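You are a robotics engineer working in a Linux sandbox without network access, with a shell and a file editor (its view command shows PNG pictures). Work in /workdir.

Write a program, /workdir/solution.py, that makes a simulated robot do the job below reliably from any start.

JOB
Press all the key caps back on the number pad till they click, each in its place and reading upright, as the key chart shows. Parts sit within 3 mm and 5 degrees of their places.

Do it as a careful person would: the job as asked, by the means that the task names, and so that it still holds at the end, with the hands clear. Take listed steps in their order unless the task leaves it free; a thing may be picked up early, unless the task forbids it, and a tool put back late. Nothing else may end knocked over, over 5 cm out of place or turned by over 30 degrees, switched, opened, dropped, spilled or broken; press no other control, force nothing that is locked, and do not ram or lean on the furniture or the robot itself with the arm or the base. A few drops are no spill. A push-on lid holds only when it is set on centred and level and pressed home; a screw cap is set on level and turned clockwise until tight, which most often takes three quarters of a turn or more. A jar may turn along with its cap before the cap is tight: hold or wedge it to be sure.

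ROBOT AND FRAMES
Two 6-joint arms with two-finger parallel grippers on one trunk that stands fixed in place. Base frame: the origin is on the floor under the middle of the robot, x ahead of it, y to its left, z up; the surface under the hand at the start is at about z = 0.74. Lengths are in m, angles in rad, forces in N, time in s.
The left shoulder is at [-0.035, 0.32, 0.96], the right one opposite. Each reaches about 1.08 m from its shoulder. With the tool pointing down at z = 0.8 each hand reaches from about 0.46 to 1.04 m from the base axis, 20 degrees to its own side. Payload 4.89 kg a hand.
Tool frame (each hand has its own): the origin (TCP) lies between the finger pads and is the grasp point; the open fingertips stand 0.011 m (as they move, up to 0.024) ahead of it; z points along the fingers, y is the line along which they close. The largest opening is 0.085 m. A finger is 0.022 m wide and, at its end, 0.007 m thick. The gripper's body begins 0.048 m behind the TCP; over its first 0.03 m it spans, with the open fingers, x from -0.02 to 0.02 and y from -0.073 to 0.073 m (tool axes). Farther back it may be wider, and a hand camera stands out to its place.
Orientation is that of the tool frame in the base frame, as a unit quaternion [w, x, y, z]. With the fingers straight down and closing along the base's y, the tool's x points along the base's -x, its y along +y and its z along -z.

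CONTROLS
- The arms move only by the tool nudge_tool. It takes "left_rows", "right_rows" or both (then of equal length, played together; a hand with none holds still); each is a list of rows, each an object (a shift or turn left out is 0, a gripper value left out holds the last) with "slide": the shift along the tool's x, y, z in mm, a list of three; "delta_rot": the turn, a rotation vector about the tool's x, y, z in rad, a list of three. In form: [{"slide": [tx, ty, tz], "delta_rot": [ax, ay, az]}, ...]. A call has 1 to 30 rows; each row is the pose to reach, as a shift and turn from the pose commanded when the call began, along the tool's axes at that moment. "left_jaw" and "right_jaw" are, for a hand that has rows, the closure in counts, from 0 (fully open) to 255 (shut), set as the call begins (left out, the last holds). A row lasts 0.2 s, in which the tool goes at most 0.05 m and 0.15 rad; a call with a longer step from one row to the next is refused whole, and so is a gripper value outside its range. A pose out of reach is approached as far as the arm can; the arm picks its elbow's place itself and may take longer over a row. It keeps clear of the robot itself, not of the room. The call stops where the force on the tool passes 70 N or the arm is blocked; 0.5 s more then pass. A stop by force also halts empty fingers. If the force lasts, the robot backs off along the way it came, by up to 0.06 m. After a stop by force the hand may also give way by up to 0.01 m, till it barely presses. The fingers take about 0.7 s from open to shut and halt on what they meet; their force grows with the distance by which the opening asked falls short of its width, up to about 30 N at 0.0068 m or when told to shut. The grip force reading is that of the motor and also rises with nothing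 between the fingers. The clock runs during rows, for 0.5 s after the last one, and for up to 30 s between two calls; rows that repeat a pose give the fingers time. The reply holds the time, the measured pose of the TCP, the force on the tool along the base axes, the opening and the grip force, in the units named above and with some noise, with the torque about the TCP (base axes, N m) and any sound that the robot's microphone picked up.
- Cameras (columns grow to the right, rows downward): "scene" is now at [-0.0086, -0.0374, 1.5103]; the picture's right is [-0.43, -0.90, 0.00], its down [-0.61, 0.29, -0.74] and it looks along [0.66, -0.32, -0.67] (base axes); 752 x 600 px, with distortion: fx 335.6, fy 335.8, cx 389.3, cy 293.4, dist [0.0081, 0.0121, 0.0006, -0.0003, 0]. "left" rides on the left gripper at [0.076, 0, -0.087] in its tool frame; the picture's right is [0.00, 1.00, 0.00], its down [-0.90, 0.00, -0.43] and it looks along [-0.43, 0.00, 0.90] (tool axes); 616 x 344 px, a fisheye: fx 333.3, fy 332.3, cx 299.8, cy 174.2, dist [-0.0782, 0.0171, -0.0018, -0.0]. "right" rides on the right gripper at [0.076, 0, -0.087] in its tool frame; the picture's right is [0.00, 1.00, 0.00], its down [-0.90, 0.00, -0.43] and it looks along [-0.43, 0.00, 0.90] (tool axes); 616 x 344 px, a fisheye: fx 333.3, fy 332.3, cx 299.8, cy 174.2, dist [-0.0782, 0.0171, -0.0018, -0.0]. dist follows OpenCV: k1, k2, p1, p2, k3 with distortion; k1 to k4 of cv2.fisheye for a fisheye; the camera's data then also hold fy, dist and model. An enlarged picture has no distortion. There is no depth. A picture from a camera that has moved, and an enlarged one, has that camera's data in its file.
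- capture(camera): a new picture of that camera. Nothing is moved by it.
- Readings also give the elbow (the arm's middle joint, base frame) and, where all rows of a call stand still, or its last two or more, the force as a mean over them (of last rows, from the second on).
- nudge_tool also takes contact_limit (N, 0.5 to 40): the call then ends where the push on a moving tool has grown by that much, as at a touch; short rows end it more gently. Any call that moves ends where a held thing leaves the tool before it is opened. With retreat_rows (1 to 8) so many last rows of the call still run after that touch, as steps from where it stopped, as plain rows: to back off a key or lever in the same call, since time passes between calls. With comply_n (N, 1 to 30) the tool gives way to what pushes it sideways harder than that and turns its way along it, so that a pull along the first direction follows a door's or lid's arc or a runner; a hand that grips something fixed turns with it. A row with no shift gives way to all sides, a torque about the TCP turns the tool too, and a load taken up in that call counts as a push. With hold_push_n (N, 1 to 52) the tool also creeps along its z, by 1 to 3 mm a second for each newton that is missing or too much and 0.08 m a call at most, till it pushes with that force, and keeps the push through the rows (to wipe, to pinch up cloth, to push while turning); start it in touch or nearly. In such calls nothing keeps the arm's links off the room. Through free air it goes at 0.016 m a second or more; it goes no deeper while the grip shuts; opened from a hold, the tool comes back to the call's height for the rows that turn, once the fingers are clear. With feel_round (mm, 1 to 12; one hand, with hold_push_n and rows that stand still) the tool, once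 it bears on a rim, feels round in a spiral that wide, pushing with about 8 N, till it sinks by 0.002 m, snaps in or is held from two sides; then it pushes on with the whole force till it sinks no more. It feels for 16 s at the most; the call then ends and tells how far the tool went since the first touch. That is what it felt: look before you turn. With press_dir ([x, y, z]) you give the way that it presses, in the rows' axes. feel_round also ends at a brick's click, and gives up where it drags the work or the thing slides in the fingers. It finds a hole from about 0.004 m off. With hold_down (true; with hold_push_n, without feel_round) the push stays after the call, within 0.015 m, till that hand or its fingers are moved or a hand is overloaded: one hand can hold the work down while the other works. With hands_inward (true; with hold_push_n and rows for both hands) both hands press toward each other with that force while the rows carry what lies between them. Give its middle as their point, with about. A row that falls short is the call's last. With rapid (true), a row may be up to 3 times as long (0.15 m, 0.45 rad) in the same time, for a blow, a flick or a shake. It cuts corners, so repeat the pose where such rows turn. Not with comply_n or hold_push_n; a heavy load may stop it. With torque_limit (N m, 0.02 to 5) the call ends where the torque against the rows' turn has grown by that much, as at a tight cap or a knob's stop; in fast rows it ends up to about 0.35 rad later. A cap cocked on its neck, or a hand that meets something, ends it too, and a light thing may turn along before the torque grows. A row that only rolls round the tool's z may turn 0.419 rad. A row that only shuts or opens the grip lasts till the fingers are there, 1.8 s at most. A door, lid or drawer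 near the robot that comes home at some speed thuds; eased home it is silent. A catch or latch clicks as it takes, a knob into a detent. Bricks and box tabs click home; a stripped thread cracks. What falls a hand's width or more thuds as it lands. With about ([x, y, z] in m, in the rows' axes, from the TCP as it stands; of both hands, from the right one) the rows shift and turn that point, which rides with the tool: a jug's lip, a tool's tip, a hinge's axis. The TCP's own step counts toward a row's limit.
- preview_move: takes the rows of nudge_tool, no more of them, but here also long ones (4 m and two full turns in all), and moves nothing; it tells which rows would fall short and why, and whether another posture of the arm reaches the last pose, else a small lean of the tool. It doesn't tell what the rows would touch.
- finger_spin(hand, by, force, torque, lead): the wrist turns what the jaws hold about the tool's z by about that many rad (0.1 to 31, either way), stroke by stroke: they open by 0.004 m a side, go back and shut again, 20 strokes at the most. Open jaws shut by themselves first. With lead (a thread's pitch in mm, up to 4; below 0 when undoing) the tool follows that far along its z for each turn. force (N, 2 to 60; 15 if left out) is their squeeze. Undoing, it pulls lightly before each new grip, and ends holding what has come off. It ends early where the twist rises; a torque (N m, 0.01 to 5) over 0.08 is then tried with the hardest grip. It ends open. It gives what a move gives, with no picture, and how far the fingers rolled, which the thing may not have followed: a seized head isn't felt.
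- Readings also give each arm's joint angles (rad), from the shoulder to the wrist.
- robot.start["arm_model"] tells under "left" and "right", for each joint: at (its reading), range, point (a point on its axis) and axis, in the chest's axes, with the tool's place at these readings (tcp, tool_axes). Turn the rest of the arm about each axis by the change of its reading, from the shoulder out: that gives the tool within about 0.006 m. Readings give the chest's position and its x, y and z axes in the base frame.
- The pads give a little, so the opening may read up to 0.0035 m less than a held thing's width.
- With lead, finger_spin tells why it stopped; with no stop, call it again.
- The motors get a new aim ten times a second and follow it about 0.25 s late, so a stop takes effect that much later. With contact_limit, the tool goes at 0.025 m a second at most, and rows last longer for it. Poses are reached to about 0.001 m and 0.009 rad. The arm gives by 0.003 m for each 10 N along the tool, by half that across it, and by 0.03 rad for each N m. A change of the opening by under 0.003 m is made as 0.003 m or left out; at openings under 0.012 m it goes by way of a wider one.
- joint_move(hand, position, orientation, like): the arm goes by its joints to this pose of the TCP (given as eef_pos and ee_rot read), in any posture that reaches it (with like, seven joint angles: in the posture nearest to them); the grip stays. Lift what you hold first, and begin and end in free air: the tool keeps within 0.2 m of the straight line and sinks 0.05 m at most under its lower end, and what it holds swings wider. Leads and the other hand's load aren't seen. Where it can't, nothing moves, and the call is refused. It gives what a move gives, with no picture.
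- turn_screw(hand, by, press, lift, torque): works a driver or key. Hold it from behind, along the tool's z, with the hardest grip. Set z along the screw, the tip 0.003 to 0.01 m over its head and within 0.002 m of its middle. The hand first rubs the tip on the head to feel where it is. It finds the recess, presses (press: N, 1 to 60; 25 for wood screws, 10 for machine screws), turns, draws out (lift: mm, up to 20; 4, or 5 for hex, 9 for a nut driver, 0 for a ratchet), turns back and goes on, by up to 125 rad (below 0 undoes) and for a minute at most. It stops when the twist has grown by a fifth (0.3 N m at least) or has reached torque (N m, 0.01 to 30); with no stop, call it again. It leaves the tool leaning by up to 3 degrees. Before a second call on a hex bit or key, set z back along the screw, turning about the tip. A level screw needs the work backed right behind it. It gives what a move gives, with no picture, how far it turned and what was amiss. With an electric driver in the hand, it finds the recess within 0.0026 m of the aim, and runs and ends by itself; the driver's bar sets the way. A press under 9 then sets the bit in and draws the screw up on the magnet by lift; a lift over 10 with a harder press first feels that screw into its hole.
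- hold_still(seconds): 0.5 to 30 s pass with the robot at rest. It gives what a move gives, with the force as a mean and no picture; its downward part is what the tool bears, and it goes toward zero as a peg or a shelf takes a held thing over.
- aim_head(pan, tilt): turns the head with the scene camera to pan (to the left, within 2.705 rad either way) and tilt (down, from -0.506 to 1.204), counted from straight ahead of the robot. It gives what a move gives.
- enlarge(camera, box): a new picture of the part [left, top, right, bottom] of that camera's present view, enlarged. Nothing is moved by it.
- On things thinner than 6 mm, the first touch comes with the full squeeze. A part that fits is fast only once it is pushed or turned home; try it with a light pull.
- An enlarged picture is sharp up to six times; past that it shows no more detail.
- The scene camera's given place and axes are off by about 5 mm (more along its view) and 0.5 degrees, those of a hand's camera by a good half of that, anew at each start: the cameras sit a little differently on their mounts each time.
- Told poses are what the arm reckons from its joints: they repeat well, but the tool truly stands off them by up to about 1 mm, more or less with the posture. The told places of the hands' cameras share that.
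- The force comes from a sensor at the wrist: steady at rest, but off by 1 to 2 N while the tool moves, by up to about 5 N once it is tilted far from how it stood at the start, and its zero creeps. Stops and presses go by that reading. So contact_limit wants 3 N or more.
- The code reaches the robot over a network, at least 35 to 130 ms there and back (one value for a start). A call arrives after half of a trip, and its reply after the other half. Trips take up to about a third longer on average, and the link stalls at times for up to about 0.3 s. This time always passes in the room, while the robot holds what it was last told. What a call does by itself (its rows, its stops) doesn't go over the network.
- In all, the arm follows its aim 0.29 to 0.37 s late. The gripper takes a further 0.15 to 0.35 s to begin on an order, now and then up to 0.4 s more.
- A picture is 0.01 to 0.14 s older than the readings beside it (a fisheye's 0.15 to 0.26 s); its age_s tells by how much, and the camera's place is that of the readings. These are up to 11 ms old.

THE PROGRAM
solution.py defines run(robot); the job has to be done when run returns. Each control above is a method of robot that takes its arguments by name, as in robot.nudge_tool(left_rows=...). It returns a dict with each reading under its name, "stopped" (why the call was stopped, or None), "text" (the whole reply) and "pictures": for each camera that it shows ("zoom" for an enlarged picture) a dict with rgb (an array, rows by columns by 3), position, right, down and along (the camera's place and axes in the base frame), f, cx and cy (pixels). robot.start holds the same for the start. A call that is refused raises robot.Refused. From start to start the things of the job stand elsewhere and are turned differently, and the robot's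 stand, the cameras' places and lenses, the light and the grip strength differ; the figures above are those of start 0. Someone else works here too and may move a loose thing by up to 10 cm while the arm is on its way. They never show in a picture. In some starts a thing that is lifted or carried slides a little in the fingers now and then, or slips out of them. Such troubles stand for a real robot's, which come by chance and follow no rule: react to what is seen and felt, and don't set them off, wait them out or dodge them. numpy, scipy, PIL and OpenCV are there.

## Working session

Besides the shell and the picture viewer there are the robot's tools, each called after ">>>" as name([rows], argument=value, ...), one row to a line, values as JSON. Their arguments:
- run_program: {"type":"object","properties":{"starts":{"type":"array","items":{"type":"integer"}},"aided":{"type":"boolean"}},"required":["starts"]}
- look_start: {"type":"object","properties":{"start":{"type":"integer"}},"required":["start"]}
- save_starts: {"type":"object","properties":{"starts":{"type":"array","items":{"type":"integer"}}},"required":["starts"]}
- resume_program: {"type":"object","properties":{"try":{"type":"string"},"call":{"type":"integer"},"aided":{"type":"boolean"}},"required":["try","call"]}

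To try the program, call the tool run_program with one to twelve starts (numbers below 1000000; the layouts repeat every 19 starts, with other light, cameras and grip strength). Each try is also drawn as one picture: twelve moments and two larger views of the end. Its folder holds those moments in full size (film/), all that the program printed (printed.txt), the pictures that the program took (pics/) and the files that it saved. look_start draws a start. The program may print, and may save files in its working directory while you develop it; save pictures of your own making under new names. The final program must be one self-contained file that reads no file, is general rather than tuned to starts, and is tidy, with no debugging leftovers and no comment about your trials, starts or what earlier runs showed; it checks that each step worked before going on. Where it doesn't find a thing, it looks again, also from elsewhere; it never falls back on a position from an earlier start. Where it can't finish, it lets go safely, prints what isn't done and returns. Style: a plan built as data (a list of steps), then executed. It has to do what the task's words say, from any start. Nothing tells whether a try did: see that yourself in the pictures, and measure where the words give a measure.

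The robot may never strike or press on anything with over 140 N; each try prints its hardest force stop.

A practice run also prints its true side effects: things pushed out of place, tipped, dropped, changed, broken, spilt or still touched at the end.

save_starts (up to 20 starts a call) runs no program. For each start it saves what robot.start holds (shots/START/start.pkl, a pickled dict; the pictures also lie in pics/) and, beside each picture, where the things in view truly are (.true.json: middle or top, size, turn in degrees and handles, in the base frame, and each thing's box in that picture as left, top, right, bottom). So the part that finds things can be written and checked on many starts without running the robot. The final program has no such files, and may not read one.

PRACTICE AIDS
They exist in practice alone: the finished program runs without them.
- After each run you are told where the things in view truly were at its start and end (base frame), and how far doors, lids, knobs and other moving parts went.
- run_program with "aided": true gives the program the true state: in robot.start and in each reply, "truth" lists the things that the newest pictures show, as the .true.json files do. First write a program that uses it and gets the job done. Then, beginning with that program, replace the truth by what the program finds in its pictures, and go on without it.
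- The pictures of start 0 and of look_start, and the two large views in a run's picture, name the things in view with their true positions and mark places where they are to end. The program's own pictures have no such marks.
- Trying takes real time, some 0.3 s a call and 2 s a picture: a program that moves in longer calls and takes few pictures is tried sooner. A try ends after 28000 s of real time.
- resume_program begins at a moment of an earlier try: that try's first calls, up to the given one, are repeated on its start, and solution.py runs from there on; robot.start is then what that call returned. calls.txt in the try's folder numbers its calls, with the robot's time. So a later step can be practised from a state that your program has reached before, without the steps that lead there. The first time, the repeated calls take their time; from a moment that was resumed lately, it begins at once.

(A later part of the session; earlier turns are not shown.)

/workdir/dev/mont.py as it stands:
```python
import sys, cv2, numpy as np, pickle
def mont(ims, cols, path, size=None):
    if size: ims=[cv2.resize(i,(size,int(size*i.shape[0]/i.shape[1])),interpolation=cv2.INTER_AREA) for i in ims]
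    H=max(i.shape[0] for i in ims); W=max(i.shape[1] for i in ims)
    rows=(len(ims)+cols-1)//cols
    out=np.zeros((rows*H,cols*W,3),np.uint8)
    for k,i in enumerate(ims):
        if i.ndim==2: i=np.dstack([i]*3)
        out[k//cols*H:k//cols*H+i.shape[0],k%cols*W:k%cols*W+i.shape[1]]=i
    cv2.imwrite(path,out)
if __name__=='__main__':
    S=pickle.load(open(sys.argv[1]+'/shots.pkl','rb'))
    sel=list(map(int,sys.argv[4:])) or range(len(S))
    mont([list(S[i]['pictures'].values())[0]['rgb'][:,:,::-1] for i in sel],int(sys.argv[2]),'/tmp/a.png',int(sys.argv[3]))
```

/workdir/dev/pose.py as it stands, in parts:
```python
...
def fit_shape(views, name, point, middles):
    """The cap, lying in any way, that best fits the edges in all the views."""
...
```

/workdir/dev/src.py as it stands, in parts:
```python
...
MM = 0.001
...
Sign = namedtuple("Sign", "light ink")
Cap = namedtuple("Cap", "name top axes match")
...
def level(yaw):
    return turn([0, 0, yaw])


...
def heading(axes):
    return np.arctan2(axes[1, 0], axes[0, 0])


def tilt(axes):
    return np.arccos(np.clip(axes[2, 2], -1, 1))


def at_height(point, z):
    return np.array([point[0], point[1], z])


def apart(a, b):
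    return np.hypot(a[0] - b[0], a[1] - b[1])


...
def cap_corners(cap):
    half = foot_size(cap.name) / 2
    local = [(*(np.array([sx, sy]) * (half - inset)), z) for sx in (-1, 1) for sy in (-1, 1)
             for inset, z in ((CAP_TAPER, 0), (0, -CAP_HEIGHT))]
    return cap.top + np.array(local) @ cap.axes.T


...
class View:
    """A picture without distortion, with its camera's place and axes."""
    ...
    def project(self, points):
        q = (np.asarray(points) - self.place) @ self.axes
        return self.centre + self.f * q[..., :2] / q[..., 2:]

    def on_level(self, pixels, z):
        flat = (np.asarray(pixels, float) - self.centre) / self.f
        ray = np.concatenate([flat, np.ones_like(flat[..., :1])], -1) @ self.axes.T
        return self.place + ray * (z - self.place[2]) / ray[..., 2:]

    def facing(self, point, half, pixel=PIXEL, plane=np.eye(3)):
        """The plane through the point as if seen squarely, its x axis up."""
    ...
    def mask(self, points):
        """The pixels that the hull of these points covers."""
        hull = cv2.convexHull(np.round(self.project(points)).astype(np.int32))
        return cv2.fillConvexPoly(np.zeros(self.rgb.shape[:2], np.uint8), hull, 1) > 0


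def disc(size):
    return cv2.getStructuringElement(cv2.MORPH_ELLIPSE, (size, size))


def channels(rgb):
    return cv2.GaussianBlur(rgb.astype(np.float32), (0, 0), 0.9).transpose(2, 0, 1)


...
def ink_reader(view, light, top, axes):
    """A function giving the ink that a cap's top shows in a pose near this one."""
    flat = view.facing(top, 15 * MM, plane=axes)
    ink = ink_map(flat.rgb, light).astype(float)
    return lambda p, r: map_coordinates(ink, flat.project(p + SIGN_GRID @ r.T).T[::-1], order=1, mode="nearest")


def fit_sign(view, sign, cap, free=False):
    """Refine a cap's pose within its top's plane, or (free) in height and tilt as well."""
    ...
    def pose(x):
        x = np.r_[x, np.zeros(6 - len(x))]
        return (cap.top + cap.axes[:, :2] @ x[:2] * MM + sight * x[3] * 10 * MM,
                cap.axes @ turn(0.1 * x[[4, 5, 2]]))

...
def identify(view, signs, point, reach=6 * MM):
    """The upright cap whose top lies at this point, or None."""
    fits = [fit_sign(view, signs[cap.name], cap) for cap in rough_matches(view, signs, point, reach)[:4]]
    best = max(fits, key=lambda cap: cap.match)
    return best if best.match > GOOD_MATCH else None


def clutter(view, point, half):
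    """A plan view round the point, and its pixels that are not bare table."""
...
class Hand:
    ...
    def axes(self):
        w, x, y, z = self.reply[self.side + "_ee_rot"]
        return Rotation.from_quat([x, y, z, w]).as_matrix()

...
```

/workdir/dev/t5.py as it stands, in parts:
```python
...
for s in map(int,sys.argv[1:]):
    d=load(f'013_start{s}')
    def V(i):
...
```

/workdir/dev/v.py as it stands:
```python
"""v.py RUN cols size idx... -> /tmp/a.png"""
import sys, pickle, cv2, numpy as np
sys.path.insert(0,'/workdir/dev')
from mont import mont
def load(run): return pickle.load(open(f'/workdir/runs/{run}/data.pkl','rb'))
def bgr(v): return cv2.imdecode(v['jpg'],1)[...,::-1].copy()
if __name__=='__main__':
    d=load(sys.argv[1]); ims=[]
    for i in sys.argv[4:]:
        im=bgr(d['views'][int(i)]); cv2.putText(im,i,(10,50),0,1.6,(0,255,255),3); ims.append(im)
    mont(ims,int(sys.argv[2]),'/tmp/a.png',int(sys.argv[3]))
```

```bash
cd /workdir
cat >> dev/pose.py <<'E'


def changes(before, view, point, known):
    """Pixels of the view where something has come to lie since the earlier one, known caps apart."""
    flat, busy = clutter(view, point, 0.2)
    earlier = before.facing(point, 0.2, 0.6 * MM)
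    now, then = (np.log(channels(v.rgb) + 15).transpose(1, 2, 0) for v in (flat, earlier))
    both = flat.seen & earlier.seen
    now -= np.median((now - then)[both], axis=0)
    off = np.maximum(now - cv2.dilate(then, disc(5)), cv2.erode(then, disc(5)) - now).max(2)
    new = (off > 0.07) & (busy > 0) & (cv2.erode(both.astype(np.uint8), disc(9)) > 0)
    for cap in known:
        new &= cv2.dilate(flat.mask(cap_corners(cap)).astype(np.uint8), disc(7)) == 0
    weight = cv2.GaussianBlur(new.astype(np.float32), (0, 0), 10)
    peaks = np.argwhere((weight == cv2.dilate(weight, disc(31))) & (weight > 0.06))
    peaks = peaks[np.argsort(-weight[tuple(peaks.T)])]
    global dbg; dbg = new, weight[tuple(peaks.T)]
    return flat.on_level(peaks[:, ::-1], point[2])
E
cat > dev/t6.py <<'E'
from pose import *
import pose
from v import load
from mont import mont
ims=[]
for s in (1,7,11,13):
    d=load(f'013_start{s}'); out=[]
    def V(i):
        v=d['views'][i]; return View(cv2.imdecode(v['jpg'],1),v['f'],v['centre'],v['place'],v['axes'])
    for c in d['cases']:
        p=np.array(c['truth']['centre']); a,b=V(c['before']),V(c['after'])
        sp=changes(a,b,at_height(d['pad'],d['table']+.016),[])
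        q=b.on_level(b.project(p),d['table']+.016)
        out.append(c['name']+':'+','.join(f"{apart(x,q)*1000:.0f}({w:.2f})".replace('0.','.') for x,w in zip(sp[:4],pose.dbg[1])))
    print(s,' '.join(out))
    # no cap there
    c=d['cases'][0]; views=[V(i) for i in c['views']]; p=np.array(c['truth']['centre'])
for s,k,sh in ((1,0,(.03,.02)),(1,4,(.03,.0)),(7,8,(-.035,0)),(11,1,(-.03,0)),(11,7,(.028,.01)),(13,0,(.03,0))):
    d=load(f'013_start{s}'); c=d['cases'][k]; views=[V(i) for i in c['views']]; p=np.array(c['truth']['centre'])
    q=at_height(p+[*sh,0],d['table']+0.024); g=np.mgrid[-6:7:2,-6:7:2,-18:19:2].reshape(3,-1).T*MM
    for n in ('five','plus'):
        cap=fit_shape(views,n,q,q+g); print(s,c['name'],'beside',n,round(cap.match,2),np.round((cap.top-cap.axes[:,2]*.006-p)*1000),end='; ')
    q=at_height(p,d['table']+.024); n='five' if c['name'] in('plus','enter','zero') else 'plus'
    print('other shape',round(fit_shape(views,n,q,q+g).match,2))
E
cat > dev/t7.py <<'E'
import sys; sys.path.insert(0,'/workdir/dev')
import src
from src import *
from v import load
import re
cases=[]
for run in ('010_start0','013_start1','013_start7','013_start11','013_start13'):
    d=load(run); signs={k:Sign(*v) for k,v in d['signs'].items()}
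    def V(i):
        v=d['views'][i]; return View(cv2.imdecode(v['jpg'],1),v['f'],v['centre'],v['place'],v['axes'])
    for l in open(f'/workdir/runs/{run}/log.txt'):
        if l.startswith('  held'):
            i=int(l.split()[-1]); va,vb=V(i-1),V(i)
            cap=identify(va,signs,at_height(d['views'][i-1]['point'],d['table']+.012),10*MM)
            top=d['views'][i]['point']; ax=level(d['pad_yaw'])
            cases.append((va,vb,cap,signs[cap.name].light,top,ax))
base=src.ink_map
def hp(s): 
    def f(rgb,l):
        k=base(rgb,l); return 2*(k-cv2.GaussianBlur(k,(0,0),s))
    return f
for label,f in (('base',base),('hp5',hp(5)),('hp3',hp(3)),('thr',lambda r,l:np.maximum(base(r,l)-.25,0)),('sq',lambda r,l:base(r,l)**2*2)):
    src.ink_map=f; R=[]
    for va,vb,cap,light,top,ax in cases:
        sign=Sign(light,ink_reader(va,light,cap.top,cap.axes)(cap.top,cap.axes))
        e=Cap(cap.name,top,ax,0); a=fit_sign(vb,sign,e); b=fit_sign(vb,sign,a,True)
        R.append([a.match,np.linalg.norm(a.top-top)*1000,np.degrees(heading(a.axes)-d['pad_yaw']),b.match,(b.top[2]-top[2])*1000,np.degrees(tilt(b.axes))])
    R=np.array(R); print(label,'min',R.min(0).round(2),'max',R.max(0).round(2),'sd',R.std(0).round(2))
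E
cd dev; export OMP_NUM_THREADS=1; (python3 t6.py > /tmp/o1 2>&1 & python3 t7.py > /tmp/o2 2>&1; wait); cat /tmp/o1 /tmp/o2
```

```text
1 minus:6(.33),295(.30) seven:2(.90),155(.25) eight:1(.88),247(.18) nine:1(.88),350(.30),275(.22) plus:21(.54),16(.22),262(.14) four:1(.86),316(.14) five:2(.86),287(.26),332(.13) six:7(.64),298(.16),220(.12) one:4(.65),200(.06) two:8(.68),316(.11) three:3(.87),29(.48) enter:1(.98),292(.22),208(.18),79(.07) zero:3(.63),18(.60),191(.15)
7 nine:5(.45),9(.44),305(.30),244(.16) plus:143(.32),446(.18),279(.06) four:1(.89),351(.19) five:6(.62) six:3(.83),314(.36),194(.11) one:6(.68),188(.15) two:3(.85),22(.67),193(.27) three:8(.52),44(.32),33(.24),271(.18) enter:6(.94),235(.20),249(.19),238(.18) zero:18(.64),9(.54),321(.10)
11 eight:3(.91) nine:1(.88) plus:16(.60),185(.24) four: five:9(.53),207(.18) six:5(.88) one:4(.60),207(.29) two:2(.86),271(.38),275(.23) three:6(.46),255(.25),267(.09) enter:8(.85) zero:15(.72),65(.55),121(.42),352(.11)
13 four:11(.61),180(.13) five:8(.64),323(.09),144(.08),276(.06) six:4(.50),10(.49),356(.06),227(.06) one:11(.66),320(.31),382(.17),370(.15) two:10(.54),294(.07),223(.06),329(.06) three:4(.87),266(.06) enter:2(.96),323(.17),198(.13),108(.07) zero:15(.57),13(.56),8(.54),31(.42)
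1 minus beside five 0.35 [ 27.  18. -11.]; 1 minus beside plus 0.3 [ 26.  26. -13.]; other shape 0.45
1 plus beside five 0.33 [ 34.   7. -16.]; 1 plus beside plus 0.34 [ 31.   1. -15.]; other shape 0.56
7 enter beside five 0.38 [-28.  -1. -14.]; 7 enter beside plus 0.28 [-28.   4. -15.]; other shape 0.34
11 nine beside five 0.35 [-24.   6. -12.]; 11 nine beside plus 0.33 [-24.   3. -12.]; other shape 0.23
11 two beside five 0.34 [29.  9. -7.]; 11 two beside plus 0.33 [ 32.  10. -19.]; other shape 0.28
13 four beside five 0.09 [22. -6. -5.]; 13 four beside plus 0.11 [22.  4. -3.]; other shape 0.21
base min [ 0.85  0.1  -1.03  0.85 -7.2   0.  ] max [0.99 0.87 1.53 0.99 2.66 5.96] sd [0.04 0.18 0.55 0.04 1.84 1.29]
hp5 min [ 0.87  0.1  -1.13  0.87 -3.87  0.17] max [0.99 0.87 1.58 0.99 1.56 3.28] sd [0.02 0.19 0.52 0.02 1.07 0.72]
hp3 min [ 0.89  0.1  -1.15  0.89 -4.16  0.19] max [0.99 0.87 1.58 0.99 1.53 3.98] sd [0.02 0.19 0.52 0.02 1.21 0.86]
thr min [ 0.76  0.1  -1.01  0.76 -0.3   0.23] max [0.99 0.87 1.48 0.99 3.41 2.94] sd [0.06 0.18 0.5  0.06 0.93 0.64]
sq min [ 0.85  0.1  -1.05  0.86 -0.33  0.09] max [1.   0.87 1.51 1.   3.68 3.01] sd [0.04 0.19 0.51 0.04 0.8  0.75]
```

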